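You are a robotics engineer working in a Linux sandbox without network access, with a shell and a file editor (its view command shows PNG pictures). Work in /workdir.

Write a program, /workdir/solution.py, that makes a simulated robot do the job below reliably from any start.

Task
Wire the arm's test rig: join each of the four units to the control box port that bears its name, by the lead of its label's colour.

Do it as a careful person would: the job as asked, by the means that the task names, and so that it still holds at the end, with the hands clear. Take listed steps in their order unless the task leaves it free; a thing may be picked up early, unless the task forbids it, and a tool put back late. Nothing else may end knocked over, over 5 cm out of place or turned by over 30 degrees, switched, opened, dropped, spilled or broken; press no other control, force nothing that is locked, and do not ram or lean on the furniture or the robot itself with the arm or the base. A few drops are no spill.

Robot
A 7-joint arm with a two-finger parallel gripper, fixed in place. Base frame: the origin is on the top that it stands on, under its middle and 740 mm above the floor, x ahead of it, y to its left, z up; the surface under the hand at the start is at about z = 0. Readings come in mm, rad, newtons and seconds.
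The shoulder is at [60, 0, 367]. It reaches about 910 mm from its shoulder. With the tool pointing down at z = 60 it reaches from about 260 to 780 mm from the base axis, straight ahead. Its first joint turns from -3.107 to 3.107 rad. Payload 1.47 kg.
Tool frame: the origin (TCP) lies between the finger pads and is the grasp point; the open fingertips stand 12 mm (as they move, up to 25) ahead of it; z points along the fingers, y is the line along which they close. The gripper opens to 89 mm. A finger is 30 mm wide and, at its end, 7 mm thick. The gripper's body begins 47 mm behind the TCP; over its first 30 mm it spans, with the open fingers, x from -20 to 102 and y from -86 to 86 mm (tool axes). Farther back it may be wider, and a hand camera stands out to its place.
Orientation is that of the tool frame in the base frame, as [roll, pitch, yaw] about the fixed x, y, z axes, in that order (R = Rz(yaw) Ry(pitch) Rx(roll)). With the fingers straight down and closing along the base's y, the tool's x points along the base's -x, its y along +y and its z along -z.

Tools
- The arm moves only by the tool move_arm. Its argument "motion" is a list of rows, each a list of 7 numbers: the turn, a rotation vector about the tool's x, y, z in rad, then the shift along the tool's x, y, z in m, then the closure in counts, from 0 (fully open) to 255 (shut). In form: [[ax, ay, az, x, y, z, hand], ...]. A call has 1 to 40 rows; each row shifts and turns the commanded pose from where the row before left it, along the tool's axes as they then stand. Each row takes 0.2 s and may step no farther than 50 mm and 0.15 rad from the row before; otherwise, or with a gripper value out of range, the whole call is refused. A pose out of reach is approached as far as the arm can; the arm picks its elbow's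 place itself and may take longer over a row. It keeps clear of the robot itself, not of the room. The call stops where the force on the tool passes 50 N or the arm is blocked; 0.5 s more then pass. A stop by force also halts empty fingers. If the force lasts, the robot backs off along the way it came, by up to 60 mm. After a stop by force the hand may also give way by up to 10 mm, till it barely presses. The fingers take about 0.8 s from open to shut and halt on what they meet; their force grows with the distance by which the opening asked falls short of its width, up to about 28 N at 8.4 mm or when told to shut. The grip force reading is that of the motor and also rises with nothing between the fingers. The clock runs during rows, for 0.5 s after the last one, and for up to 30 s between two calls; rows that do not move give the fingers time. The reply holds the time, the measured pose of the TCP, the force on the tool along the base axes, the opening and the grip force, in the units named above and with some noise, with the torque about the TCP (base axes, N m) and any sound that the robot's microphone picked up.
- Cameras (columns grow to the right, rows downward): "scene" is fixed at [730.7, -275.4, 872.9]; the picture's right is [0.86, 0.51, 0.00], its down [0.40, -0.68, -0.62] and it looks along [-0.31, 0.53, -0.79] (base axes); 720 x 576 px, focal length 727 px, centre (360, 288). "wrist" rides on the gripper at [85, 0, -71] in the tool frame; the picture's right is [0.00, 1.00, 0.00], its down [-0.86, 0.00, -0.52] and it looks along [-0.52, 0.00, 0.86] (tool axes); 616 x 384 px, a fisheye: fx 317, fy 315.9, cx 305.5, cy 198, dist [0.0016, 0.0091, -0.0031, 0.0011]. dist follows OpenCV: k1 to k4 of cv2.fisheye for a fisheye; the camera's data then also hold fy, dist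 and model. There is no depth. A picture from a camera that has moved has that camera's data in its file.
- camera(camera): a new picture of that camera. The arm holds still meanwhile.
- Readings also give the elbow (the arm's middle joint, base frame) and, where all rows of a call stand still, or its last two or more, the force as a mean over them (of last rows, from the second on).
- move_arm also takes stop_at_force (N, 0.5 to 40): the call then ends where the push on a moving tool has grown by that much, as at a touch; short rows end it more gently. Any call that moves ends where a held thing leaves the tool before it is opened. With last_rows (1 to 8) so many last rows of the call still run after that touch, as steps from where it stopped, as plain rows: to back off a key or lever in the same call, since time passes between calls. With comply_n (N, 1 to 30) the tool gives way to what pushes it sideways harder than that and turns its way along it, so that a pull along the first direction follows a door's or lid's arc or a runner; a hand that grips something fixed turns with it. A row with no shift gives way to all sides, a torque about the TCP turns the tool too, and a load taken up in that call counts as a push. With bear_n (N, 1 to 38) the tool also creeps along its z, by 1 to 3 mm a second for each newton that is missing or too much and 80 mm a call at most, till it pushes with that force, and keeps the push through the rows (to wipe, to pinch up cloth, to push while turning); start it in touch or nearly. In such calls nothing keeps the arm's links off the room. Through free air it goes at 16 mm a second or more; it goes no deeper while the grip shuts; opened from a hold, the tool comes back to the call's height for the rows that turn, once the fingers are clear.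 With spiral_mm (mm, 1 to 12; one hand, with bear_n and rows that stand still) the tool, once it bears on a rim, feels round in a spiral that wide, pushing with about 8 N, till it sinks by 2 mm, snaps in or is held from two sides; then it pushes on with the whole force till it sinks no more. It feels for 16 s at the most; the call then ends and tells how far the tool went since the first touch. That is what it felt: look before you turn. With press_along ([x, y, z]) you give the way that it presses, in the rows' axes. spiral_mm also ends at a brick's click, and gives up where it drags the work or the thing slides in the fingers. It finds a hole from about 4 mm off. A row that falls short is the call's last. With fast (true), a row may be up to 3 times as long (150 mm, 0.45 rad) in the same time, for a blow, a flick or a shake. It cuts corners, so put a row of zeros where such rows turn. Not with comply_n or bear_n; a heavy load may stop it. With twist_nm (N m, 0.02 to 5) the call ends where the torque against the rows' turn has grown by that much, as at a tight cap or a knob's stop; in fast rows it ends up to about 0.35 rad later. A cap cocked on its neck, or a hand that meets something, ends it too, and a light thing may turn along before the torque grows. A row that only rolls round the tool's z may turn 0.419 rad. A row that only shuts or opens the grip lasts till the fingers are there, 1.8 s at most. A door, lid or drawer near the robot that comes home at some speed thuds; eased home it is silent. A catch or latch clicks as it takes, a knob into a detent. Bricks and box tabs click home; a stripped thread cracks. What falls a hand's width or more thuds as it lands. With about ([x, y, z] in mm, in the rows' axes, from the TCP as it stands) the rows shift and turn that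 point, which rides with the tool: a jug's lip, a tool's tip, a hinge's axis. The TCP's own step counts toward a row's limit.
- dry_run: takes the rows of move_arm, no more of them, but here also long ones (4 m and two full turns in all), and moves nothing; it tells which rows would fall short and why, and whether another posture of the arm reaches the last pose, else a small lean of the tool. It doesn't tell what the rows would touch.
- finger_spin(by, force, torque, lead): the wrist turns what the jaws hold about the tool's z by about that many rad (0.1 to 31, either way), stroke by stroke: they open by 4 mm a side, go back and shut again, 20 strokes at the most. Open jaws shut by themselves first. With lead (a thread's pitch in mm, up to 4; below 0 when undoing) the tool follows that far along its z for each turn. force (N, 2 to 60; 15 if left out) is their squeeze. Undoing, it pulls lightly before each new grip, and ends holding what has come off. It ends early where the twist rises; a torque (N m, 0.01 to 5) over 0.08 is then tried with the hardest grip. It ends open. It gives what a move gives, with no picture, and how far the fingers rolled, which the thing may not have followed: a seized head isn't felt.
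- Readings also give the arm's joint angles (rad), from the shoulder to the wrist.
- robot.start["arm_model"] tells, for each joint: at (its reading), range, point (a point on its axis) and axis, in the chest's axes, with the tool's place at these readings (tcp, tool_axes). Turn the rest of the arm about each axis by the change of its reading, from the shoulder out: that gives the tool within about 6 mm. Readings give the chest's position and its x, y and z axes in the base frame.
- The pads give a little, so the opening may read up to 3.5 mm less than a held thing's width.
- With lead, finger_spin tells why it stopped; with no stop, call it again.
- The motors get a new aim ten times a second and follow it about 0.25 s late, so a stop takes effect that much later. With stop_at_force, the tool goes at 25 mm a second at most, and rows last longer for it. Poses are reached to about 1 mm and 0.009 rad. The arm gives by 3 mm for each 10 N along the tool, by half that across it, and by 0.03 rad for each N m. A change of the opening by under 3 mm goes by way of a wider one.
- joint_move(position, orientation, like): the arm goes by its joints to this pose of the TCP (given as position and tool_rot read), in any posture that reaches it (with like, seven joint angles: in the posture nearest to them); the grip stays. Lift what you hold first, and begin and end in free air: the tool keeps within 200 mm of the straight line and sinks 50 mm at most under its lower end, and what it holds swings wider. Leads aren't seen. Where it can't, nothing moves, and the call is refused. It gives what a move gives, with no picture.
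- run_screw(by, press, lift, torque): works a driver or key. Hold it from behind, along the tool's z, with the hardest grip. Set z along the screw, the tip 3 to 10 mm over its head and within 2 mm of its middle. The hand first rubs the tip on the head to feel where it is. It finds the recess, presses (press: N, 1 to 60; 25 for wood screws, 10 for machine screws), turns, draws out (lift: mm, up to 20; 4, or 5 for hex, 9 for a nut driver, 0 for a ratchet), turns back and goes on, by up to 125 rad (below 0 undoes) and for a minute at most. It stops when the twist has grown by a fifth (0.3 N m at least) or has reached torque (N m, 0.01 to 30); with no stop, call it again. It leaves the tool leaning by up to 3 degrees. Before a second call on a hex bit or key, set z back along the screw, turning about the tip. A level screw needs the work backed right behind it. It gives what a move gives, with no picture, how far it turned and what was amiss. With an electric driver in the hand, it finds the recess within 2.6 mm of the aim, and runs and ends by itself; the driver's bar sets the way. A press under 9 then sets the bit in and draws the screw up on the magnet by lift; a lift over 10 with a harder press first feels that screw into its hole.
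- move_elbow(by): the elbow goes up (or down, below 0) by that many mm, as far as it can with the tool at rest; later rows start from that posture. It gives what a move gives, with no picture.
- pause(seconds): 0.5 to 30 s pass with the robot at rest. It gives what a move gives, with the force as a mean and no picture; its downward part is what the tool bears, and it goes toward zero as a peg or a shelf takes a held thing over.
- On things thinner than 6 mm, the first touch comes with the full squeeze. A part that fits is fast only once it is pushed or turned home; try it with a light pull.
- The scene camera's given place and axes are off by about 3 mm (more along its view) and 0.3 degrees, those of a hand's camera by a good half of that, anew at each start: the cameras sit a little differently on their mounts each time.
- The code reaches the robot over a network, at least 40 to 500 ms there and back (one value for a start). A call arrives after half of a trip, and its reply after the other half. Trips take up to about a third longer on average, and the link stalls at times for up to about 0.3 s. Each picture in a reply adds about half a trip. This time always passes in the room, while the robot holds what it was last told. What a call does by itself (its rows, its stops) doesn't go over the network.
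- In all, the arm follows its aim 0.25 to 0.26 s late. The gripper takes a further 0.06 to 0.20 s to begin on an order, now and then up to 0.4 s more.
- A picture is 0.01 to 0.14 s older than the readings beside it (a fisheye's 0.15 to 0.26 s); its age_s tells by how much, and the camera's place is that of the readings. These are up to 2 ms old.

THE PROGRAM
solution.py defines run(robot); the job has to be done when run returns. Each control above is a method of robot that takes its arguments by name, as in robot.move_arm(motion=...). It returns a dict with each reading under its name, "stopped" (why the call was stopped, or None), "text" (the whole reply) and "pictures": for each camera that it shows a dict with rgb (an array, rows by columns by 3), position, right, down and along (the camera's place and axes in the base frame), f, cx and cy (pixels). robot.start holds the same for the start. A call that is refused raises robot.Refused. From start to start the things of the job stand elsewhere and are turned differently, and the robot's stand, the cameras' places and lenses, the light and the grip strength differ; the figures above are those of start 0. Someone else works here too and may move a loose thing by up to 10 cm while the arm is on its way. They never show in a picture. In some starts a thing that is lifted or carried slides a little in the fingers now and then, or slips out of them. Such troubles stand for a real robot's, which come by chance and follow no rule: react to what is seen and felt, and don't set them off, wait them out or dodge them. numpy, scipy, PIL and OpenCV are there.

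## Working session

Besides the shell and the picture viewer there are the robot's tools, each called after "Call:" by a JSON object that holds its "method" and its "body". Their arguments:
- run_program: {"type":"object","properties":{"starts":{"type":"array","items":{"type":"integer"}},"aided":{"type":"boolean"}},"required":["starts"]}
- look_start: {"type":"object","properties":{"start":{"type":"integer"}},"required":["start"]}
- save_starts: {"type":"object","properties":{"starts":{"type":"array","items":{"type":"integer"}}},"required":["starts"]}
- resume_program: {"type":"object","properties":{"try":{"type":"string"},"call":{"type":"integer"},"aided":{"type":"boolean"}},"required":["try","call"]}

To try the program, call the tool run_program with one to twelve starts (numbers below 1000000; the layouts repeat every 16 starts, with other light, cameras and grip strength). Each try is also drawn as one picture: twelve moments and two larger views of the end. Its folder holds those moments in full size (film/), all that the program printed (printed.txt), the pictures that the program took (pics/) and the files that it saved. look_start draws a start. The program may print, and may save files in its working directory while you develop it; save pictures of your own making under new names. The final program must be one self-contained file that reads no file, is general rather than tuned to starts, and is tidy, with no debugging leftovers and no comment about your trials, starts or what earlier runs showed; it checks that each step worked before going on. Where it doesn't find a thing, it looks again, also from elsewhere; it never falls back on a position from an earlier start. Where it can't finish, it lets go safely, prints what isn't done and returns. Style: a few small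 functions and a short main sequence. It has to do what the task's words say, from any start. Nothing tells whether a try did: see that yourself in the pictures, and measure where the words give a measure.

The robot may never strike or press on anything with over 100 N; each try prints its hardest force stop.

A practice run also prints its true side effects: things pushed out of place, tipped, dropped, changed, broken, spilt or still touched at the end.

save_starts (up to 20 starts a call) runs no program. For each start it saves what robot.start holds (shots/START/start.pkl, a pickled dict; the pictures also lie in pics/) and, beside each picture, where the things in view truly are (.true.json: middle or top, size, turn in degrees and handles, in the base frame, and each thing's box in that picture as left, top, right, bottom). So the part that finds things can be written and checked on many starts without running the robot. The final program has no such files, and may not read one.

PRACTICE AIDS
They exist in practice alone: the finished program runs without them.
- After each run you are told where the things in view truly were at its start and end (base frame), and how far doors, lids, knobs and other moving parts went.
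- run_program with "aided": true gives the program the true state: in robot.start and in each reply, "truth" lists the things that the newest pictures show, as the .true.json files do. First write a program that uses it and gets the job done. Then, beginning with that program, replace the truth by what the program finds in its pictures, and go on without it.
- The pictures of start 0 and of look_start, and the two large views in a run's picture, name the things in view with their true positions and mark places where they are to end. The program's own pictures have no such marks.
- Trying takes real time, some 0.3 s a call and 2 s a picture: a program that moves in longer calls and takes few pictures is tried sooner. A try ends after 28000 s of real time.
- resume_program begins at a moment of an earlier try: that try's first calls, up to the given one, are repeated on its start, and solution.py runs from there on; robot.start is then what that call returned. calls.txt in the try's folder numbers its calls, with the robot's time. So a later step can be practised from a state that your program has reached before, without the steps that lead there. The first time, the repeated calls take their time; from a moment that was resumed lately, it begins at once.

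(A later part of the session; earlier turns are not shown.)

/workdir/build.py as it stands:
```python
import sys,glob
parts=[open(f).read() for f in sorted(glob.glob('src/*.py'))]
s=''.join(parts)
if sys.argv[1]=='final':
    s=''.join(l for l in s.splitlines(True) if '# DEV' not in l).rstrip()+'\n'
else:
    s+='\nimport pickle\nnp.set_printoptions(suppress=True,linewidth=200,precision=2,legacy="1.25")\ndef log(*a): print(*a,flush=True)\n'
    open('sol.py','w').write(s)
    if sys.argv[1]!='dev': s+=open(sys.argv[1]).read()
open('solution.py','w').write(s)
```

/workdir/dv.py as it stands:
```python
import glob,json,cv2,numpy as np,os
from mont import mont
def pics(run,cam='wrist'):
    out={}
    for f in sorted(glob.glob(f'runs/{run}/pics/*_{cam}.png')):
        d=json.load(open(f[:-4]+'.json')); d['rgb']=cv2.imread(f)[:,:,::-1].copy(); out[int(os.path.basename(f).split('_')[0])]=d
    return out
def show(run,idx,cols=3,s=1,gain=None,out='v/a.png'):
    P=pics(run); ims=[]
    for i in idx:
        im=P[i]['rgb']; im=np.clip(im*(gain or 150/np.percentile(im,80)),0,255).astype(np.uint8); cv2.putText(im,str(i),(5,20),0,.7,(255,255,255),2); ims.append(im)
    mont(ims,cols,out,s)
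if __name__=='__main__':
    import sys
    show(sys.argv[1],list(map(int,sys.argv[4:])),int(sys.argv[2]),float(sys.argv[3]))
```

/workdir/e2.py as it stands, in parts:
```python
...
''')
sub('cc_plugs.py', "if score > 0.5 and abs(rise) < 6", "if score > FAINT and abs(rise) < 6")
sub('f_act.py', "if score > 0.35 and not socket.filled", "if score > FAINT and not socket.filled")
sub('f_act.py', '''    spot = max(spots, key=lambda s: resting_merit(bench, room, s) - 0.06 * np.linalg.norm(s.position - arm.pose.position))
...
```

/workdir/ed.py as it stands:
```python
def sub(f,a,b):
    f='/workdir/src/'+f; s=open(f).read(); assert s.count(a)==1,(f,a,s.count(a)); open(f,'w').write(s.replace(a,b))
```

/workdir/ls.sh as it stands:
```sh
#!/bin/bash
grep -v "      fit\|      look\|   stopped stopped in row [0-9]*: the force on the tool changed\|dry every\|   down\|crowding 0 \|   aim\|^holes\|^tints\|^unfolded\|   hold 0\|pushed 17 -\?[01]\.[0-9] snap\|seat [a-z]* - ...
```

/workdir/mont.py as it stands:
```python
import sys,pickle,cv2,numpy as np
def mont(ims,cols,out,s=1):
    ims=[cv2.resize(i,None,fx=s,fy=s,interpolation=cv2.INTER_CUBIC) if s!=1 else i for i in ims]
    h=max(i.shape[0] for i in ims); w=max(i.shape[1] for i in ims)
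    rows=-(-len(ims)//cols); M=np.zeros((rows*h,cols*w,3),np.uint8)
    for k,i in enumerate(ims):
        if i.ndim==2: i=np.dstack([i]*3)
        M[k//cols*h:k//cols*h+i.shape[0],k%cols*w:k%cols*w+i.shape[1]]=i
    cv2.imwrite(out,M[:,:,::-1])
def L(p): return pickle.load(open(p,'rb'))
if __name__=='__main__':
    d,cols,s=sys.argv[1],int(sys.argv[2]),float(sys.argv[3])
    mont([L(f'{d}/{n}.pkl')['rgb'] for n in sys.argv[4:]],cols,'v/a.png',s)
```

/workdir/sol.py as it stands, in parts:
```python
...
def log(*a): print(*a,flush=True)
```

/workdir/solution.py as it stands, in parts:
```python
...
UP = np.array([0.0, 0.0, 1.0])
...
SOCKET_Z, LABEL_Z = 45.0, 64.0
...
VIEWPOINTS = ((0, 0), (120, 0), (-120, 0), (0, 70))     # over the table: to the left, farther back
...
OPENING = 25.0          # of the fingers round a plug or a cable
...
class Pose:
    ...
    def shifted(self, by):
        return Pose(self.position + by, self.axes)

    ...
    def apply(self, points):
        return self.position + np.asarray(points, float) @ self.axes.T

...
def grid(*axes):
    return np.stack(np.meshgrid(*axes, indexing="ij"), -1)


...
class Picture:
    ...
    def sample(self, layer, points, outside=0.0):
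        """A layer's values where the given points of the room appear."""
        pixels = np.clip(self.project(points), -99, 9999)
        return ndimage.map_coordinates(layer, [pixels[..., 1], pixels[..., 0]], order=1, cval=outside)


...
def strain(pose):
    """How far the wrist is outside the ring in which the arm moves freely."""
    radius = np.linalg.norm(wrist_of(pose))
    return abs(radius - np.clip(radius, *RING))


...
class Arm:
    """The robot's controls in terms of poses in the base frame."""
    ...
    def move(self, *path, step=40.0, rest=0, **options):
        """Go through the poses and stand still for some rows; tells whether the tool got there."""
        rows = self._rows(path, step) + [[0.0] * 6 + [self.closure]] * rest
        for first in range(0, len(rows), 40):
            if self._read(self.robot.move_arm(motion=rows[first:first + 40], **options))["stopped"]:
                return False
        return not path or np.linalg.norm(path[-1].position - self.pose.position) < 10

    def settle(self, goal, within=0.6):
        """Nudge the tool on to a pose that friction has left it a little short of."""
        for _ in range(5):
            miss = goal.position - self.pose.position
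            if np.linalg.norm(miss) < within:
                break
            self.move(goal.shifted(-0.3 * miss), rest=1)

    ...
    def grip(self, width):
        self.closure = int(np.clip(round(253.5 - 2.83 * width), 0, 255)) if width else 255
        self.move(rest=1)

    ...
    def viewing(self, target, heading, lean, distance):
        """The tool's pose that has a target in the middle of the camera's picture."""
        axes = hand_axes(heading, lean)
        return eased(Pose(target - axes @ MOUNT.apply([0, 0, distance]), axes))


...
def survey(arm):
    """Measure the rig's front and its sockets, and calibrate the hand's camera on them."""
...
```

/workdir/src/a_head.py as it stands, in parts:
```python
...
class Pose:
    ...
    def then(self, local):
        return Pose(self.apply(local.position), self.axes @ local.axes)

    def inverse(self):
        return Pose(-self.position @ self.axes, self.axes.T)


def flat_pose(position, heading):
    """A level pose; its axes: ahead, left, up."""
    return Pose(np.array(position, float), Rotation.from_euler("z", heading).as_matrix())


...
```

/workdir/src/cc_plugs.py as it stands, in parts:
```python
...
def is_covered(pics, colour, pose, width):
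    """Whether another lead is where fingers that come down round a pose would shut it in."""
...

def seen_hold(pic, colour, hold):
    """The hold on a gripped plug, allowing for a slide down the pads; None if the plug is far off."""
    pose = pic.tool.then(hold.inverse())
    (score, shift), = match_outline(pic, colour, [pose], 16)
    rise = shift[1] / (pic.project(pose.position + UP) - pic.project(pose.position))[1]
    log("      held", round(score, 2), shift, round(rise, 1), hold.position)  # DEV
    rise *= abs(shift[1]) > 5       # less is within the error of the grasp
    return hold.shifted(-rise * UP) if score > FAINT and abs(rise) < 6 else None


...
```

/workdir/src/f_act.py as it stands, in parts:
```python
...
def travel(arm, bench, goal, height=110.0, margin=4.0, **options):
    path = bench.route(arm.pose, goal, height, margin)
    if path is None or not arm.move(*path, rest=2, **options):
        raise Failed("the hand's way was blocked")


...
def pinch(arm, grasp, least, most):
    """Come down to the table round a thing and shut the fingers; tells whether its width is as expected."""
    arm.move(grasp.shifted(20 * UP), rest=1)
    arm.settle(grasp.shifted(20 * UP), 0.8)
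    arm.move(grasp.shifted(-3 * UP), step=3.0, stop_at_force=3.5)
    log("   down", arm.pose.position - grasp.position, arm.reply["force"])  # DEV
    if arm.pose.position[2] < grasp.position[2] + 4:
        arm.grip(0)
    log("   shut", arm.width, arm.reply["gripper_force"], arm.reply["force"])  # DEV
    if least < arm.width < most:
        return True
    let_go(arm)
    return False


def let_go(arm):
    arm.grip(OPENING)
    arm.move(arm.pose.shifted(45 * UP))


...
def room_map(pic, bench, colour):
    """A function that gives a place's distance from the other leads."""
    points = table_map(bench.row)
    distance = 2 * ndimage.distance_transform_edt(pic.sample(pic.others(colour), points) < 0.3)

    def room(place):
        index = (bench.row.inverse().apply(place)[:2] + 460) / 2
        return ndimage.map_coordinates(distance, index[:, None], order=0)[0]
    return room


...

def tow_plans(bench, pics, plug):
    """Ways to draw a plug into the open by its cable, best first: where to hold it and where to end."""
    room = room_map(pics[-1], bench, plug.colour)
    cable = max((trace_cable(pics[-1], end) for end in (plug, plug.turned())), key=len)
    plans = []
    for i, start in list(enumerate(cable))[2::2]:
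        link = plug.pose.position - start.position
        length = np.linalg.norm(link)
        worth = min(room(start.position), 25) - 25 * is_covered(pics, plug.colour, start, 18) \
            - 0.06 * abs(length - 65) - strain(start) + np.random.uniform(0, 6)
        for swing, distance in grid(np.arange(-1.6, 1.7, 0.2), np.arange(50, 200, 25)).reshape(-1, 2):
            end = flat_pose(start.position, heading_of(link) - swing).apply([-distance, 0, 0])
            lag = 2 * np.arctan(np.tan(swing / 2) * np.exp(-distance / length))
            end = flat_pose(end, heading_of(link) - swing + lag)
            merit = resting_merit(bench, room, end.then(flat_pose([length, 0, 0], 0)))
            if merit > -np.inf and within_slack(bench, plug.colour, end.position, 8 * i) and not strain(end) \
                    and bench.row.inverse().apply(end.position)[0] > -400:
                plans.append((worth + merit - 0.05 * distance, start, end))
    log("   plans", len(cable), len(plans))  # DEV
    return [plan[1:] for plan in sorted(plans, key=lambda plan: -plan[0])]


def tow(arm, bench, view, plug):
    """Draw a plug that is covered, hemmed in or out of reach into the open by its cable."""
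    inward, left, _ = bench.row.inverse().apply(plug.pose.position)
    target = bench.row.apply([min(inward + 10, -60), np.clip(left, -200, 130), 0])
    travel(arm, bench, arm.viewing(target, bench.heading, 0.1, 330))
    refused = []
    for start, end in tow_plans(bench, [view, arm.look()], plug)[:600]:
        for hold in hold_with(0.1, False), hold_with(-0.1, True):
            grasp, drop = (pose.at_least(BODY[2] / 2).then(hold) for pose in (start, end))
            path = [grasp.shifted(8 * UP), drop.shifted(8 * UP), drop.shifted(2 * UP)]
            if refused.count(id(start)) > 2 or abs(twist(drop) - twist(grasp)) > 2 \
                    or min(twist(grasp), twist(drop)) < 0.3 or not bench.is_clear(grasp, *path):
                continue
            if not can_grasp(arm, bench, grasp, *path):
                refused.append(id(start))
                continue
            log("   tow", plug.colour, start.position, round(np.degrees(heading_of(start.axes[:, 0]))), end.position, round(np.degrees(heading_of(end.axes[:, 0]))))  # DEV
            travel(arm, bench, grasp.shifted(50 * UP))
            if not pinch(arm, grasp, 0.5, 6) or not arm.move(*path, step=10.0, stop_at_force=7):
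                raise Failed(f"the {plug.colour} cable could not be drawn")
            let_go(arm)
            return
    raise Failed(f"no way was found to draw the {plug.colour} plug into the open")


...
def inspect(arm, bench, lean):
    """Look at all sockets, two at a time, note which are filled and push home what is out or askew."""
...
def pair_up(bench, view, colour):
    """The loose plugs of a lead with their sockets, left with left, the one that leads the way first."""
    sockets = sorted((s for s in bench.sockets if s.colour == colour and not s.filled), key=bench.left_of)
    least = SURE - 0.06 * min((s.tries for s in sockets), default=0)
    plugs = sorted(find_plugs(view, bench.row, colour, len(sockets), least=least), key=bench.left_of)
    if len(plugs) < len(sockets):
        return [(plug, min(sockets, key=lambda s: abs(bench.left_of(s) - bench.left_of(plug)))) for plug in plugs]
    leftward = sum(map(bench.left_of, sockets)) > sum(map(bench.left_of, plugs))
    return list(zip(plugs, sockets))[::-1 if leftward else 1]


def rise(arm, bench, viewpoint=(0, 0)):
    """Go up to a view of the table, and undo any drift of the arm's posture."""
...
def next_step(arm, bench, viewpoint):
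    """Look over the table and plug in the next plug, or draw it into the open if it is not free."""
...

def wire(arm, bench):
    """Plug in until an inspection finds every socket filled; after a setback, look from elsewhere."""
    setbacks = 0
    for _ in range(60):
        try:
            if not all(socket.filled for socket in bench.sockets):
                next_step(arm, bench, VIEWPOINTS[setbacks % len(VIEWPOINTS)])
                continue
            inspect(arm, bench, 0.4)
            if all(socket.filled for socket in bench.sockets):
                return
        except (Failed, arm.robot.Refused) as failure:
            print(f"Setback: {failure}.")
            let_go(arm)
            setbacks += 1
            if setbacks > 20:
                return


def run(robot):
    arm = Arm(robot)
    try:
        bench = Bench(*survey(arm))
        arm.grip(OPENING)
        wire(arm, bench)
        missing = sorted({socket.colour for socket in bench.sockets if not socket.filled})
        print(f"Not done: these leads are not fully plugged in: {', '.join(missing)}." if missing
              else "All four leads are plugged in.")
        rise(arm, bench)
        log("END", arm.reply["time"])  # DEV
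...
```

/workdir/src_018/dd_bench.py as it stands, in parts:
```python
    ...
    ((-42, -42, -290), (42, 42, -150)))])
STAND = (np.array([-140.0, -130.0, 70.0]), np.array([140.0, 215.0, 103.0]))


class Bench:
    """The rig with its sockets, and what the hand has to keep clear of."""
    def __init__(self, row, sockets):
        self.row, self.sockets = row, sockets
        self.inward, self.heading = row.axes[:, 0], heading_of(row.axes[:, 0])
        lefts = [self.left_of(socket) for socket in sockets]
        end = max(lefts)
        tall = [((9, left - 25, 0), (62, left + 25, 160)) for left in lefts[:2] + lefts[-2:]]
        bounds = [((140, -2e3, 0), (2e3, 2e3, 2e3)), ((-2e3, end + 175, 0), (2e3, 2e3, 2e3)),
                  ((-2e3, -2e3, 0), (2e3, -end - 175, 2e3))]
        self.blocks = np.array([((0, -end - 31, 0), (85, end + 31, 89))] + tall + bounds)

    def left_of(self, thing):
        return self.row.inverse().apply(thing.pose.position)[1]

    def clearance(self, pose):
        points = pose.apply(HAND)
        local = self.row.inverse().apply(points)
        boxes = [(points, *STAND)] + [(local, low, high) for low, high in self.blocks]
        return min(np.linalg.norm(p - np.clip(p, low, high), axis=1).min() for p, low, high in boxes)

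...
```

View /workdir/v/a.png

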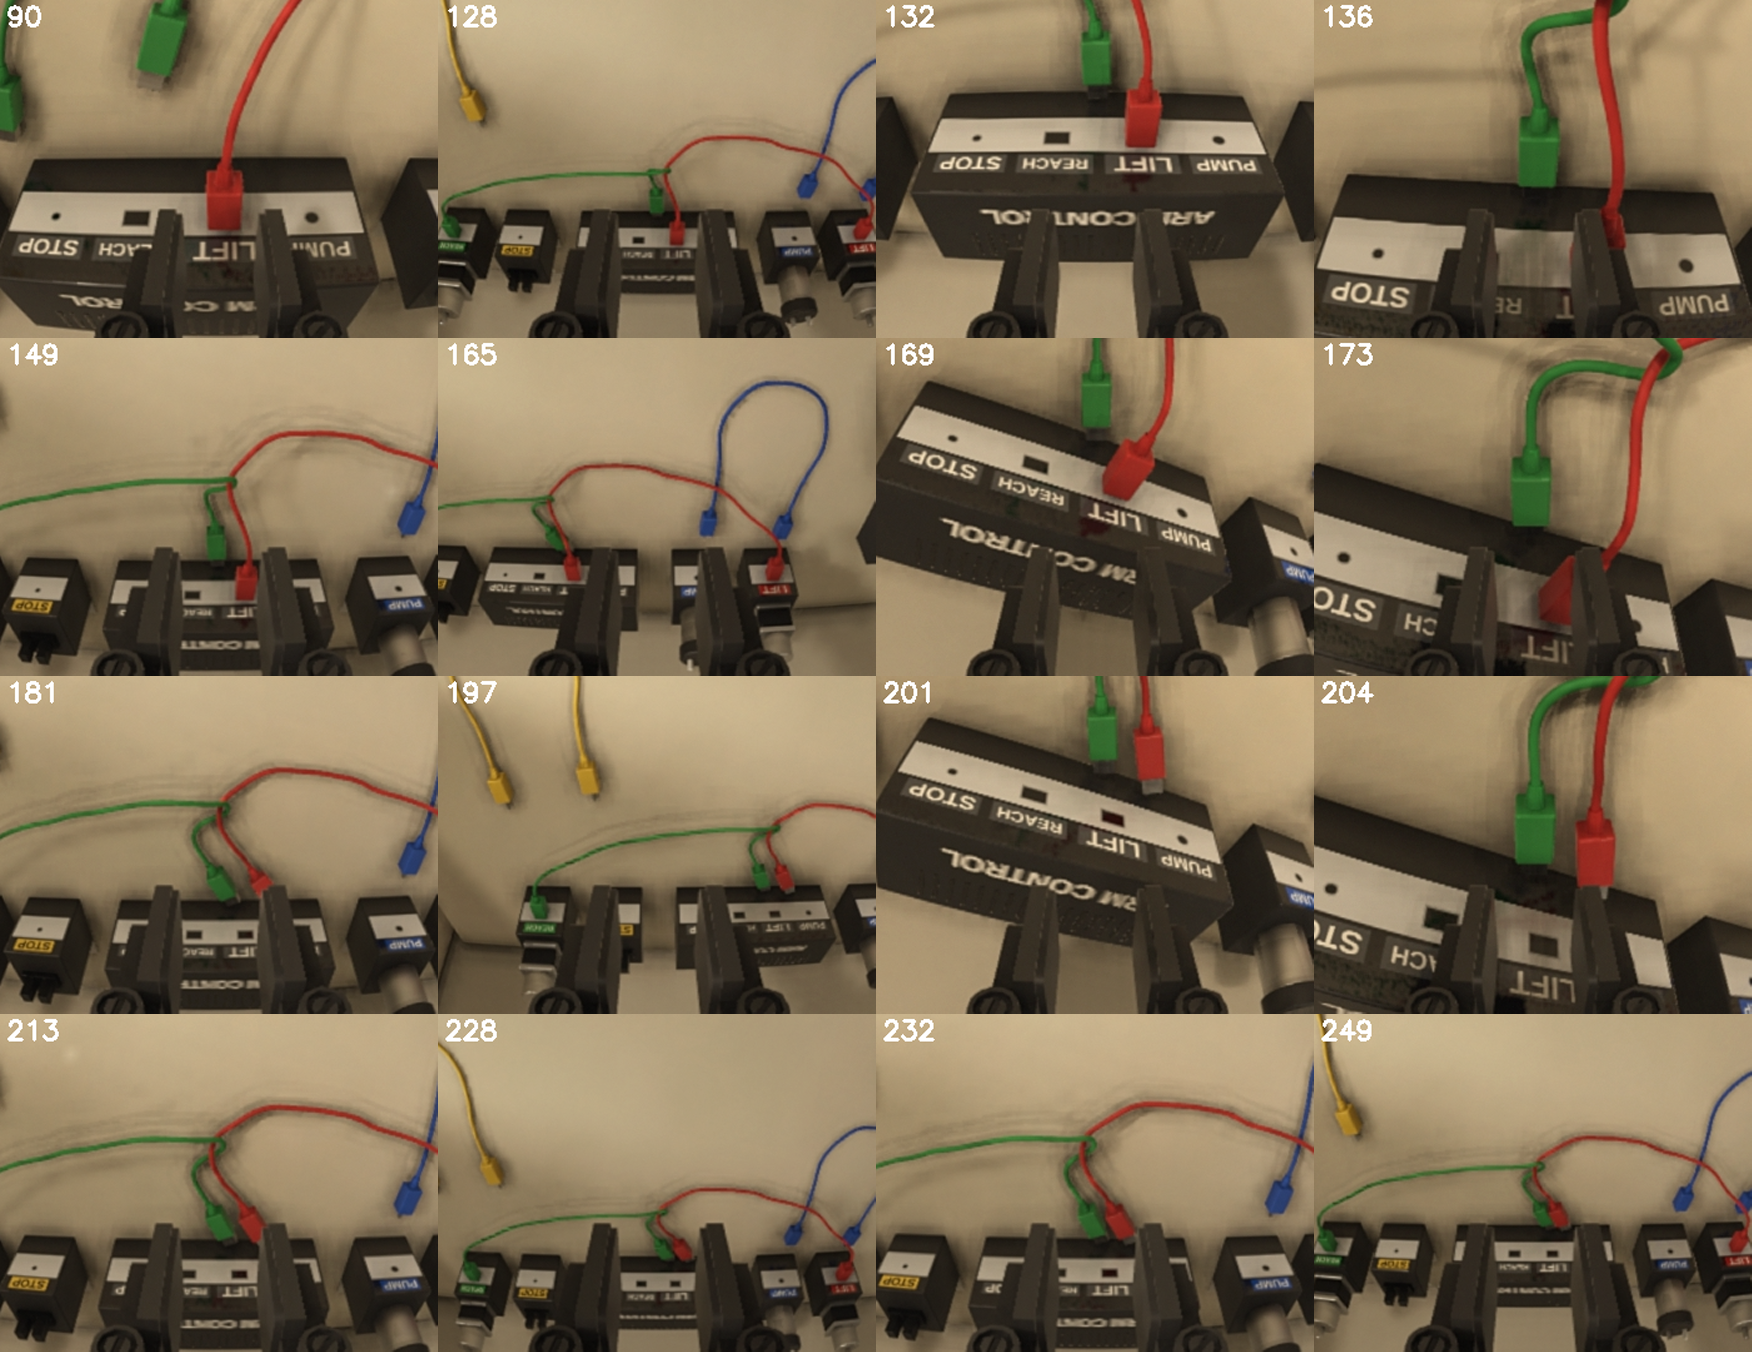

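View /workdir/v/b.png

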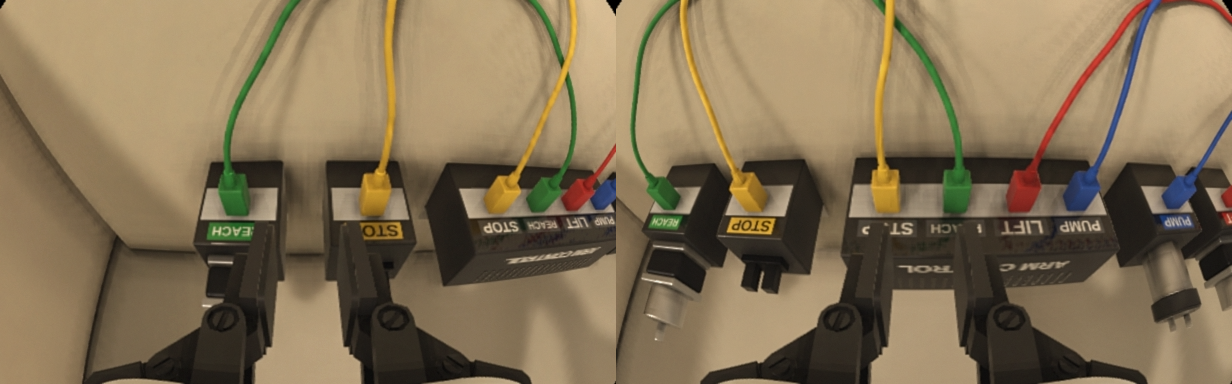

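```bash
cd /workdir; cp -r src src_024; cat > e3.py <<'EOF'
from ed import sub
sub('dd_bench.py', '''STAND = (np.array([-140.0, -130.0, 70.0]), np.array([140.0, 215.0, 103.0]))
''', '''STAND = (np.array([-140.0, -130.0, 70.0]), np.array([140.0, 215.0, 103.0]))
SEATED_PLUG = np.array([(-42.0, -8.0, SOCKET_Z - 8), (0.0, 8.0, SOCKET_Z + 8)])
''')
sub('dd_bench.py', '''        self.blocks = np.array([((0, -end - 31, 0), (85, end + 31, 89))] + tall + bounds)
''', '''        self.blocks = np.array([((0, -end - 31, 0), (85, end + 31, 89))] + tall + bounds)
        self.pinched = []       # places where the fingers have gone for a cable

    def unwired(self):
        return sorted({socket.colour for socket in self.sockets if not socket.filled})
''')
sub('dd_bench.py', '''        boxes = [(points, *STAND)] + [(local, low, high) for low, high in self.blocks]
''', '''        plugs = [SEATED_PLUG + (0, self.left_of(socket), 0) for socket in self.sockets if socket.filled]
        boxes = [(points, *STAND)] + [(local, low, high) for low, high in (*self.blocks, *plugs)]
''')
sub('cc_plugs.py', '''def seen_hold(pic''', '''def lies_low(pics, colour, pose):
    """Whether all pictures show a cable along a pose on the table, so that nothing holds it up there."""
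    points = pose.apply(grid([-12, -4, 4], np.arange(-4, 5), [0])[:, :, 0])
    return all(pic.sample(pic.colour[colour], points).max(1).min() > 0.15 for pic in pics)


def seen_hold(pic''')
sub('f_act.py', '''    arm.move(grasp.shifted(20 * UP), rest=1)
    arm.settle(grasp.shifted(20 * UP), 0.8)
    arm.move(grasp.shifted(-3 * UP), step=3.0, stop_at_force=3.5)
''', '''    if arm.move(grasp.shifted(20 * UP), step=5.0, rest=1, stop_at_force=3.5):
        arm.settle(grasp.shifted(20 * UP), 0.8)
        arm.move(grasp.shifted(-3 * UP), step=3.0, stop_at_force=3.5)
''')
sub('f_act.py', '''    for i, start in list(enumerate(cable))[2::2]:
''', '''    for i, start in list(enumerate(cable))[::2]:
''')
sub('f_act.py', '''        worth = min(room(start.position), 25) - 25 * is_covered(pics, plug.colour, start, 18) \\
            - 0.06 * abs(length - 65) - strain(start) + np.random.uniform(0, 6)
''', '''        doubts = is_covered(pics, plug.colour, start, 18) + sum(
            np.linalg.norm(place - start.position) < 12 for place in bench.pinched)
        worth = min(room(start.position), 25) - 25 * doubts + 20 * lies_low(pics, plug.colour, start) \\
            - 0.06 * abs(length - 65) - strain(start) + np.random.uniform(0, 6)
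        log("      start", i, start.position[:2], round(room(start.position)), doubts, lies_low(pics, plug.colour, start), round(worth))  # DEV
''')
sub('f_act.py', "arm.viewing(target, bench.heading, 0.1, 330)", "arm.viewing(target, bench.heading, -0.2, 330)")
sub('f_act.py', '''            travel(arm, bench, grasp.shifted(50 * UP))
            if not pinch(arm, grasp, 0.5, 6) or''', '''            bench.pinched.append(start.position)
            travel(arm, bench, grasp.shifted(50 * UP))
            if not pinch(arm, grasp, 0.5, 9) or''')
s=open('src/f_act.py').read()
i=s.index('def wire(arm, bench):')
s=s[:i]+'''def wire(arm, bench):
    """Plug in until an inspection finds every socket filled; after a setback, look from elsewhere."""
    setbacks = 0
    for step in range(1, 61):
        try:
            if step % 6 == 0 or not bench.unwired():
                inspect(arm, bench, 0.4)
                if not bench.unwired():
                    return
            next_step(arm, bench, VIEWPOINTS[setbacks % len(VIEWPOINTS)])
        except (Failed, arm.robot.Refused) as failure:
            print(f"Setback: {failure}.")
            let_go(arm)
            setbacks += 1


def run(robot):
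    arm = Arm(robot)
    try:
        bench = Bench(*survey(arm))
        arm.grip(OPENING)
        wire(arm, bench)
        print(f"Not done: these leads are not fully plugged in: {', '.join(bench.unwired())}." if bench.unwired()
              else "All four leads are plugged in.")
        rise(arm, bench)
        log("END", arm.reply["time"])  # DEV
    except (Failed, robot.Refused) as failure:
        print(f"Stopped with the job unfinished: {failure}.")
'''
open('src/f_act.py','w').write(s)
s=open('build.py').read()
s=s.replace('def log(*a): print(*a,flush=True)','_LOG=open("log.txt","w")\\ndef log(*a): print(*a,file=_LOG,flush=True)\\nimport builtins\\ndef print(*a,**k):\\n    builtins.print(*a,**k)\\n    if "file" not in k: builtins.print(*a,file=_LOG,flush=True)')
open('build.py','w').write(s)
EOF
python3 e3.py; python3 build.py dev; tail -9 solution.py; sed -i 's#runs/$1/printed.txt#$(find runs/$1 -name log.txt | head -1)#; s#      fit\\|#      fit\\|      start\\|#' ls.sh; cat ls.sh
```

```text
import pickle
np.set_printoptions(suppress=True,linewidth=200,precision=2,legacy="1.25")
_LOG=open("log.txt","w")
def log(*a): print(*a,file=_LOG,flush=True)
import builtins
def print(*a,**k):
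    builtins.print(*a,**k)
    if "file" not in k: builtins.print(*a,file=_LOG,flush=True)
#!/bin/bash
grep -v "      fit\|      start\|      look\|   stopped stopped in row [0-9]*: the force on the tool changed\|dry every\|   down\|crowding 0 \|   aim\|^holes\|^tints\|^unfolded\|   hold 0\|pushed 17 -\?[01]\.[0-9] snap\|seat [a-z]* -\?[012]\.[05] 0\.[6-9]\|held 0\.[6-9][0-9]* \[[^]]*\] -\?0\.[0-9]\|shut 1[56]\.[0-9] " $(find runs/$1 -name log.txt | head -1) | cut -c1-${2:-190}
```

Call:
{"method": "run_program", "body": {"starts": [60006,6,54,58]}}

```text
start 60006: the program ran to its end; ended at 1452 s after 701 calls; force stops 0; side effects: none; picture: runs/025_start60006/film.png
truly, at the start (base frame, mm): red lead middle [54.0, -422.0, 4.0]; red plug middle [127.0, -325.0, 8.0], turned -59.0 degrees; red plug middle [173.0, -403.0, 8.0], turned -59.0 degrees; blue lead middle [75.0, -221.0, 3.0]; blue plug middle [189.0, -185.0, 8.0], turned -95.0 degrees; blue plug middle [182.0, -275.0, 8.0], turned -95.0 degrees; yellow lead middle [-40.0, -688.0, 3.0]; yellow plug middle [77.0, -722.0, 8.0], turned -84.0 degrees; yellow plug middle [68.0, -632.0, 8.0], turned -84.0 degrees; green lead middle [73.0, -534.0, 5.0]; green plug middle [197.0, -553.0, 8.0], turned -56.0 degrees; green plug middle [147.0, -479.0, 8.0], turned -56.0 degrees
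truly, at the end (base frame, mm): red lead middle [170.0, -352.0, 52.0]; red plug middle [222.0, -195.0, 45.0], turned -90.0 degrees; red plug middle [222.0, -428.0, 45.0], turned -90.0 degrees; blue lead middle [113.0, -344.0, 23.0]; blue plug middle [220.0, -286.0, 45.0], turned -88.0 degrees; yellow lead middle [114.0, -565.0, 20.0]; yellow plug middle [223.0, -615.0, 45.0], turned -91.0 degrees; green lead middle [154.0, -570.0, 39.0]; green plug middle [222.0, -705.0, 45.0], turned -90.0 degrees; green plug middle [222.0, -472.0, 45.0], turned -90.0 degrees
truly, parts that move: left wardrobe door turns from 0 (shut) to 100 (open) degrees: 0 at the start, 0 to 0 on the way, 0 at the end
Setback: the green cable could not be drawn.
Setback: the green cable could not be drawn.
Setback: the green cable could not be drawn.
Setback: the green cable could not be drawn.
Setback: the green cable could not be drawn.
Setback: the green cable could not be drawn.
Setback: the green cable could not be drawn.
All four leads are plugged in.

start 6: the program ran to its end; ended at 588 s after 347 calls; force stops 0; side effects: none; picture: runs/025_start6/film.png
truly, at the start (base frame, mm): red lead middle [54.0, -422.0, 4.0]; red plug middle [127.0, -325.0, 8.0], turned -59.0 degrees; red plug middle [173.0, -403.0, 8.0], turned -59.0 degrees; blue lead middle [75.0, -221.0, 3.0]; blue plug middle [189.0, -185.0, 8.0], turned -95.0 degrees; blue plug middle [182.0, -275.0, 8.0], turned -95.0 degrees; yellow lead middle [-40.0, -688.0, 3.0]; yellow plug middle [76.0, -722.0, 8.0], turned -84.0 degrees; yellow plug middle [68.0, -632.0, 8.0], turned -84.0 degrees; green lead middle [73.0, -534.0, 5.0]; green plug middle [197.0, -553.0, 8.0], turned -56.0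 degrees; green plug middle [147.0, -479.0, 8.0], turned -56.0 degrees
truly, at the end (base frame, mm): red lead middle [126.0, -318.0, 22.0]; red plug middle [222.0, -195.0, 45.0], turned -89.0 degrees; red plug middle [222.0, -428.0, 45.0], turned -90.0 degrees; blue lead middle [117.0, -322.0, 21.0]; blue plug middle [221.0, -285.0, 45.0], turned -90.0 degrees; yellow lead middle [113.0, -564.0, 23.0]; yellow plug middle [223.0, -615.0, 45.0], turned -90.0 degrees; green lead middle [132.0, -572.0, 23.0]; green plug middle [222.0, -705.0, 45.0], turned -90.0 degrees; green plug middle [222.0, -472.0, 45.0], turned -90.0 degrees
Setback: the hand's way was blocked.
Setback: the green cable could not be drawn.
Setback: the blue cable could not be drawn.
All four leads are plugged in.

start 54: the program ran to its end; ended at 692 s after 437 calls; force stops 0; side effects: none; picture: runs/025_start54/film.png
truly, at the start (base frame, mm): red lead middle [54.0, -422.0, 4.0]; red plug middle [127.0, -325.0, 8.0], turned -59.0 degrees; red plug middle [173.0, -403.0, 8.0], turned -59.0 degrees; blue lead middle [75.0, -221.0, 3.0]; blue plug middle [189.0, -185.0, 8.0], turned -95.0 degrees; blue plug middle [182.0, -275.0, 8.0], turned -95.0 degrees; yellow lead middle [-40.0, -688.0, 3.0]; yellow plug middle [76.0, -722.0, 8.0], turned -84.0 degrees; yellow plug middle [68.0, -632.0, 8.0], turned -84.0 degrees; green lead middle [73.0, -534.0, 5.0]; green plug middle [197.0, -553.0, 8.0], turned -56.0 degrees; green plug middle [147.0, -479.0, 8.0], turned -56.0 degrees
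truly, at the end (base frame, mm): red lead middle [129.0, -324.0, 23.0]; red plug middle [222.0, -195.0, 45.0], turned -89.0 degrees; red plug middle [222.0, -428.0, 45.0], turned -90.0 degrees; blue lead middle [113.0, -332.0, 22.0]; blue plug middle [221.0, -285.0, 45.0], turned -90.0 degrees; blue plug middle [221.0, -384.0, 45.0], turned -90.0 degrees; yellow lead middle [113.0, -567.0, 23.0]; yellow plug middle [223.0, -615.0, 45.0], turned -90.0 degrees; yellow plug middle [223.0, -516.0, 45.0], turned -90.0 degrees; green lead middle [132.0, -569.0, 32.0]; green plug middle [222.0, -705.0, 45.0], turned -90.0 degrees; green plug middle [222.0, -472.0, 45.0], turned -90.0 degrees
Setback: the green cable could not be drawn.
Setback: the green cable could not be drawn.
Setback: the green cable could not be drawn.
Setback: the green cable could not be drawn.
Setback: the green cable could not be drawn.
Setback: the green cable could not be drawn.
Setback: the green cable could not be drawn.
All four leads are plugged in.

start 58: the program ran to its end; ended at 710 s after 396 calls; force stops 0; side effects: none; picture: runs/025_start58/film.png
truly, at the start (base frame, mm): red lead middle [475.0, 84.0, 5.0]; red plug middle [433.0, 197.0, 8.0], turned -3.0 degrees; red plug middle [523.0, 195.0, 8.0], turned -1.0 degrees; blue lead middle [235.0, 153.0, 3.0]; blue plug middle [206.0, 269.0, 8.0], turned -8.0 degrees; blue plug middle [296.0, 255.0, 8.0], turned -8.0 degrees; yellow lead middle [607.0, 124.0, 4.0]; yellow plug middle [709.0, 190.0, 8.0], turned -35.0 degrees; yellow plug middle [635.0, 242.0, 8.0], turned -35.0 degrees; green lead middle [552.0, 163.0, 4.0]; green plug middle [581.0, 280.0, 8.0], turned 7.0 degrees; green plug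 middle [492.0, 268.0, 8.0], turned 7.0 degrees
truly, at the end (base frame, mm): red lead middle [311.0, 225.0, 23.0]; red plug middle [195.0, 322.0, 45.0], turned 0.0 degrees; red plug middle [428.0, 322.0, 45.0], turned 0.0 degrees; blue lead middle [316.0, 220.0, 21.0]; blue plug middle [285.0, 320.0, 45.0], turned 0.0 degrees; blue plug middle [384.0, 320.0, 44.0], turned -2.0 degrees; yellow lead middle [567.0, 214.0, 23.0]; yellow plug middle [615.0, 323.0, 45.0], turned 0.0 degrees; yellow plug middle [516.0, 323.0, 45.0], turned 0.0 degrees; green lead middle [587.0, 225.0, 21.0]; green plug middle [705.0, 322.0, 45.0], turned -2.0 degrees; green plug middle [472.0, 322.0, 45.0], turned 0.0 degrees
truly, parts that move: left wardrobe door turns from 0 (shut) to 100 (open) degrees: 0 at the start, 0 to 0 on the way, 0 at the end
Setback: no way was found to draw the red plug into the open.
Setback: the blue cable could not be drawn.
All four leads are plugged in.
```

```bash
cd /workdir; for s in 54 60006; do echo "== $s"; grep -A7 "^step.*green\|   tow green" $(find runs/025_start$s -name log.txt) | grep "^step\|tow\|shut\|down\|Setback\|stopped.*" | sed 's/stopped in row \([0-9]*\): the force.*on the r[ow ]*/row \1/' | cut -c1-110 | head -52; done; ls runs/025_start54/pics | grep wrist.png | tr '\n' ' ' | sed 's/_wrist.png//g'
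```

```text
== 54
step 129.0 green [ 182.78 -542.03] -16 -255 0 0.73
step 175.1 green [ 206.83 -451.74] 3 -22 0 0.74
   tow green [ 175.25 -455.62    4.5 ] 18 [  80.4  -487.29    4.5 ] 18
   stopped row 8[ 168.26 -457.7    30.6 ] [0.2, -0.7, 0.9]
   down [-0.61 -0.04  4.72] [0.2, -0.7, 0.9]
   shut 25.0 0.0 [0.2, -0.7, 0.9]
Setback: the green cable could not be drawn.
step 197.8 green [ 207.63 -447.87] 24 -22 1 0.68
   tow green [ 164.45 -468.24    4.5 ] 16 [  67.33 -492.07    4.5 ] 15
   stopped row 8[ 158.39 -470.25   29.36] [0.2, 1.0, 1.9]
   down [ 0.39 -0.2   3.48] [0.2, 1.0, 1.9]
   shut 0.4 23.0 [0.7, 0.5, -0.2]
Setback: the green cable could not be drawn.
step 240.0 green [ 207.46 -443.81] 26 -22 2 0.77
   tow green [ 164.37 -464.67    4.5 ] 18 [  67.5  -489.48    4.5 ] 16
   stopped row 8[ 158.35 -467.12   29.  ] [0.7, 0.4, 0.7]
   down [ 0.36 -0.42  3.12] [0.7, 0.4, 0.7]
   shut 0.1 23.1 [-0.1, -0.1, -0.2]
Setback: the green cable could not be drawn.
step 262.5 green [ 208.91 -436.88] 29 -22 3 0.69
   tow green [ 152.18 -458.44    4.5 ] -23 [  61.86 -544.85    4.5 ] 41
   stopped row 7[ 147.09 -455.61   33.38] [0.6, 0.7, 1.6]
   down [1.07 0.22 7.5 ] [0.6, 0.7, 1.6]
   shut 25.2 0.2 [0.6, 0.7, 1.6]
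Setback: the green cable could not be drawn.
step 283.6 green [ 211.56 -421.97] 33 -22 4 0.66
   tow green [ 174.26 -451.47    4.5 ] 33 [  62.78 -508.01    4.5 ] 28
   stopped row 7[ 169.64 -455.73   33.27] [0.2, -1.0, 2.6]
   down [ 0.99 -0.6   7.39] [0.2, -1.0, 2.6]
   shut 24.8 0.1 [0.2, -1.0, 2.6]
Setback: the green cable could not be drawn.
step 540.4 green [ 211.16 -415.31] 36 -22 5 0.71
   tow green [ 160.01 -449.01    4.5 ] -7 [  44.06 -495.69    4.5 ] 23
   stopped row 7[ 154.04 -449.48   34.37] [0.7, 0.1, 3.2]
   down [ 0.68 -1.25  8.49] [0.7, 0.1, 3.2]
   shut 25.3 0.4 [0.7, 0.1, 3.2]
Setback: the green cable could not be drawn.
step 563.3 green [ 211.29 -410.94] 41 -22 6 0.64
   tow green [ 161.97 -448.55    4.5 ] 4 [  16.69 -485.89    4.5 ] 16
   stopped row 7[ 156.46 -449.67   34.52] [1.0, 0.4, 3.6]
   down [ 1.16 -0.63  8.65] [1.0, 0.4, 3.6]
   shut 25.3 0.1 [1.0, 0.4, 3.6]
Setback: the green cable could not be drawn.
step 586.2 green [ 209.61 -410.63] 40 -22 7 0.75
   tow green [ 131.81 -437.55    4.5 ] 0 [  38.93 -521.21    4.5 ] 37
   stopped row 8[ 125.11 -438.18   28.94] [-0.2, 0.0, 2.2]
   down [-0.01 -0.64  3.07] [-0.2, 0.0, 2.2]
   shut 2.3 27.9 [-0.3, -1.0, 0.4]
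step 614.8 green [  92.65 -456.45] 87 -22 8 0.69
== 60006
step 184.3 green [ 186.17 -543.78] -16 -255 0 0.72
step 245.1 green [ 209.91 -451.67] 2 -22 0 0.75
   tow green [ 178.25 -454.76    4.5 ] 16 [  90.36 -502.46    4.5 ] 27
   stopped row 6[ 171.03 -457.35   33.19] [0.1, -0.9, 1.5]
   down [-0.79 -0.71  7.32] [0.1, -0.9, 1.5]
   shut 25.1 0.2 [0.1, -0.9, 1.5]
Setback: the green cable could not be drawn.
step 271.5 green [ 210.73 -455.15] 18 -22 1 0.72
   tow green [ 164.93 -469.19    4.5 ] 9 [  69.32 -498.5     4.5 ] 17
   stopped row 8[ 158.1  -470.13   29.06] [0.2, 0.7, 1.6]
   down [-0.22  0.16  3.19] [0.2, 0.7, 1.6]
   shut 0.0 22.1 [0.1, 1.3, 0.7]
Setback: the green cable could not be drawn.
step 322.6 green [ 209.44 -454.39] 17 -22 2 0.75
   tow green [ 179.03 -464.35    4.5 ] 20 [  84.   -495.48    4.5 ] 18
   stopped row 8[ 172.15 -466.19   25.81] [-0.7, -0.4, -0.5]
   down [-0.6   0.48 -0.07] [-0.7, -0.4, -0.5]
   shut 6.7 27.5 [1.5, 0.1, 0.4]
   stopped row 10[ 108.45 -488.29   32.41] [3.4, 1.8, 0.5]
Setback: the green cable could not be drawn.
step 353.6 green [  91.93 -462.46] 15 -22 3 0.66
   tow green [  30.9  -458.54    4.5 ] -31 [  29.15 -508.51    4.5 ] 39
   stopped row 8[  24.51 -455.44   25.59] [-0.2, 0.3, 1.2]
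   down [-0.65 -0.34 -0.28] [-0.2, 0.3, 1.2]
   shut 3.0 27.9 [-0.6, -0.2, 0.1]
step 390.9 green [  80.9  -478.57] 46 -22 4 0.68
step 759.7 green [  98.79 -439.71] -137 -255 1 0.56
   tow green [ 119.59 -417.36    4.5 ] -133 [ -10.94 -300.8     4.5 ] -42
   stopped row 6[ 121.33 -418.82   35.23] [2.0, -0.3, 1.2]
   down [ 0.84 -2.4   9.36] [2.0, -0.3, 1.2]
   shut 25.3 0.0 [2.0, -0.3, 1.2]
Setback: the green cable could not be drawn.
step 803.2 green [  96.74 -437.62] -137 -255 2 0.58
   tow green [ 130.14 -404.63    4.5 ] -136 [ 150.81 -306.79    4.5 ] -106
   stopped row 8[ 131.6  -402.95   29.32] [-0.4, 1.6, 1.0]
   down [0.51 0.78 3.45] [-0.4, 1.6, 1.0]
   shut 4.8 28.2 [0.3, 0.9, 0.1]
   stopped row 14[ 145.4  -348.75   35.72] [1.0, -2.1, 0.5]
Setback: the green cable could not be drawn.
step 852.9 green [ 116.87 -398.11] -125 -255 3 0.69
   tow green [ 133.11 -309.76    4.5 ] 10 [  83.69 -302.16    4.5 ] -70
   stopped row 8[ 126.44 -310.44   25.3 ] [-1.2, 0.3, 1.1]
   down [-0.06  0.43 -0.58] [-1.2, 0.3, 1.1]
   shut 2.5 27.9 [0.4, -1.5, 0.1]
step 897.1 green [ 142.09 -382.02] 30 -255 4 0.64
step 1099.6 green [ 143.93 -448.38] 136 -22 5 0.8
   tow green [ 150.14 -491.16    4.5 ] 98 [  53.31 -516.13    4.5 ] 39
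   stopped row 8[ 151.23 -498.54   31.45] [1.0, 0.2, 2.9]
   down [ 0.13 -0.75  5.57] [1.0, 0.2, 2.9]
   shut 24.8 0.0 [1.0, 0.2, 2.9]
Setback: the green cable could not be drawn.
step 1159.7 green [ 140.72 -416.92] 116 -22 6 0.67
000 004 008 011 015 018 022 028 033 037 046 059 066 071 075 084 097 103 108 111 120 127 132 136 151 155 170 174 177 180 185 188 202 206 220 223 238 242 246 254 261 266 270 284 288 291 298 304 309 312 315 318 323 327 330 337 348 353 358 361 369 378 383 386 401 404 419 422 437 441 444 450 458 462 465 468 479 483 
```

```bash
cd /workdir; python3 - <<'EOF'
from dv import *
from mont import mont
P=pics('025_start54')
ims=[]
for k in (28,66,103,132,136,151):
    im=P[k]['rgb']; im=np.clip(im*(160/np.percentile(im,80)),0,255).astype(np.uint8)[60:280,170:470].copy()
    im=cv2.resize(im,None,fx=1.8,fy=1.8,interpolation=cv2.INTER_CUBIC)
    cv2.putText(im,str(k),(5,20),0,.7,(255,255,255),2); ims.append(im)
mont(ims,3,'v/a.png',1)
EOF
```

```text
(no output)
```

View /workdir/v/a.png

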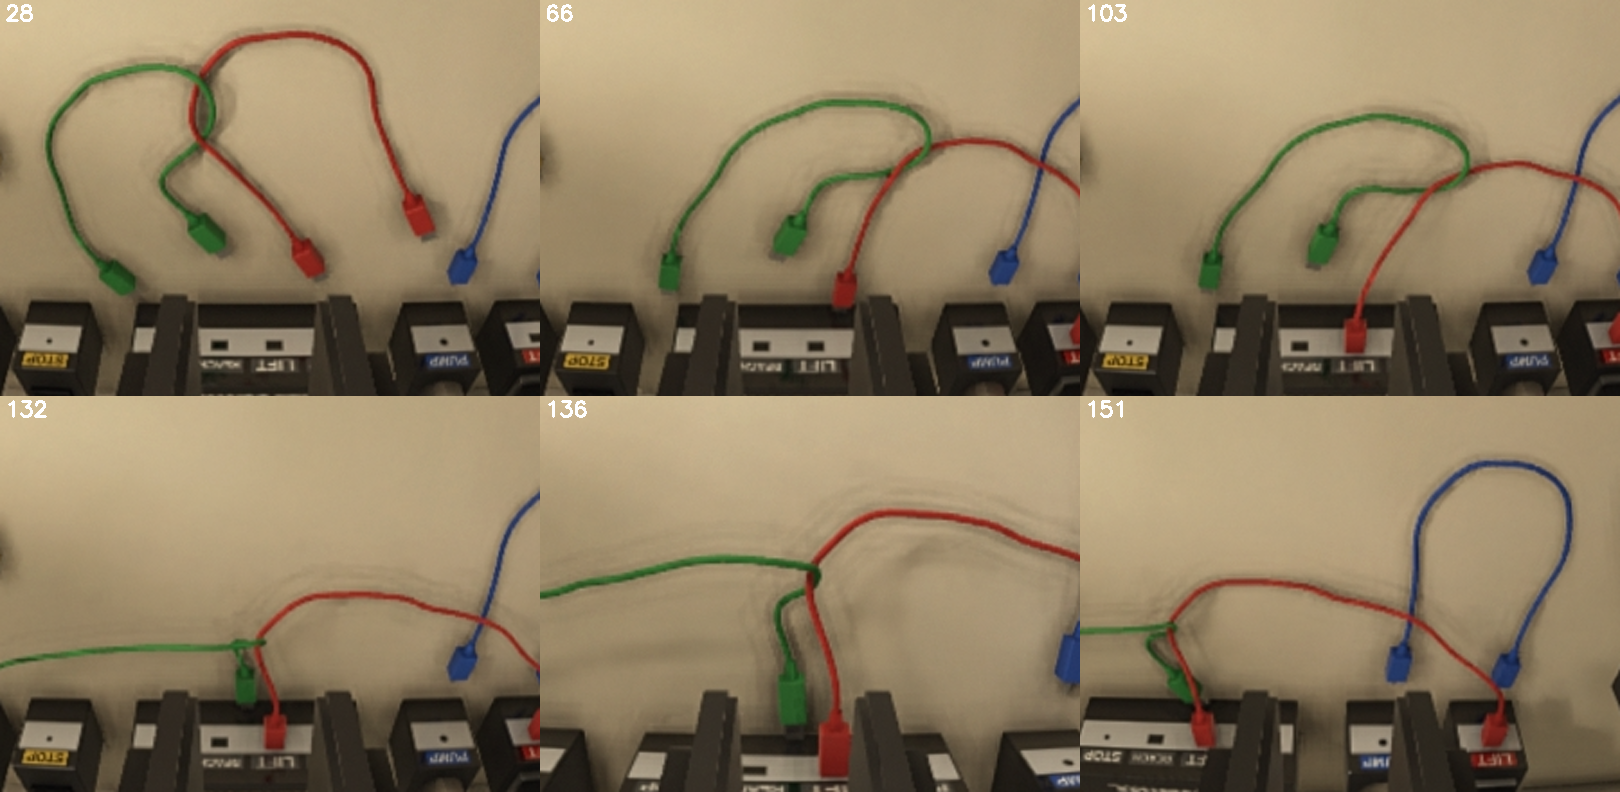

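```bash
cd /workdir; grep -B6 "way was blocked" $(find runs/025_start6 -name log.txt) | cut -c1-200; cat > e4.py <<'EOF'
from ed import sub
sub('f_act.py', '''    """The loose plugs of a lead with their sockets, left with left, the one that leads the way first."""
''', '''    """A lead's loose plugs with their sockets, left with left; the shorter way first, unless it is crowded."""
''')
sub('f_act.py', '''    if len(plugs) < len(sockets):
        return [(plug, min(sockets, key=lambda s: abs(bench.left_of(s) - bench.left_of(plug)))) for plug in plugs]
    leftward = sum(map(bench.left_of, sockets)) > sum(map(bench.left_of, plugs))
    return list(zip(plugs, sockets))[::-1 if leftward else 1]
''', '''    if len(plugs) < 2:
        return [(plug, min(sockets, key=lambda s: abs(bench.left_of(s) - bench.left_of(plug)))) for plug in plugs]
    ways = np.subtract.outer(list(map(bench.left_of, plugs)), list(map(bench.left_of, sockets)))
    crowded = (ways[1, 0] < 50, ways[0, 1] > -50)       # it would end next to the other plug, or beyond it
    return [(plugs[i], sockets[i]) for i in sorted((0, 1), key=lambda i: (crowded[i], abs(ways[i, i])))]
''')
sub('f_act.py', '''    """A function that gives a place's distance from the other leads."""''', '''    """A function that gives the least distance of some places from the other leads."""''')
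sub('f_act.py', '''    def room(place):
        index = (bench.row.inverse().apply(place)[:2] + 460) / 2
        return ndimage.map_coordinates(distance, index[:, None], order=0)[0]
''', '''    def room(places):
        index = (bench.row.inverse().apply(places).reshape(-1, 3)[:, :2] + 460) / 2
        return ndimage.map_coordinates(distance, index.T, order=0).min()
''')
sub('f_act.py', '''def tow_plans(bench, pics, plug):''', '''def cable_grip(bench, pics, room, colour, pose):
    """Where to pinch a cable at a pose on it, a little aside if a finger needs the room, and how good that is."""
    def footing(grip):
        return min(room(grip.apply(grid([-19, -9, 1, 11], [-16, 16], [0]))), 10)

    grip = max((pose.then(flat_pose([0, aside, 0], 0)) for aside in (0, -6, 6)), key=footing)
    doubts = is_covered(pics, colour, grip, 12) + (not lies_low(pics, colour, pose)) \\
        + sum(np.linalg.norm(place - grip.position) < 12 for place in bench.pinched)
    log("      start", grip.position[:2], round(room(grip.position)), footing(grip), doubts)  # DEV
    return grip, min(room(grip.position), 20) + 2.5 * footing(grip) - 22 * doubts - strain(grip)


def tow_plans(bench, pics, plug):''')
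s=open('src/f_act.py').read()
i=s.index('    for i, start in list(enumerate(cable))[::2]:'); j=s.index('        for swing, distance in')
s=s[:i]+'''    for i, pose in list(enumerate(cable))[::2]:
        start, worth = cable_grip(bench, pics, room, plug.colour, pose)
        link = plug.pose.position - start.position
        length = np.linalg.norm(link)
        worth += np.random.uniform(0, 6) - 0.06 * abs(length - 65)
'''+s[j:]
open('src/f_act.py','w').write(s)
EOF
python3 e4.py; python3 build.py dev; python3 -c "import sol"; rm -f log.txt
```

```text
      fit red [ 207.45 -401.35] -9.4 [(0.87, 4), (0.8, 0)]
   crowding 0 [0, 0, 0]
   stopped stopped in row 8: the force on the tool changed by as much as was asked; the commanded pose now lies on the ro [ 195.41 -399.84   27.48] [0.1, 0.3, -0.3]
   down [-0.74 -0.37 -0.21] [0.1, 0.3, -0.3]
   shut 16.0 25.2 [-0.7, 0.2, -0.3]
   stopped stopped in row 5: the held thing left the tool; the commanded pose is now the measured one [ 195.21 -402.34   92.68] [-0.2, 0.5, -0.1]
Setback: the hand's way was blocked.
```

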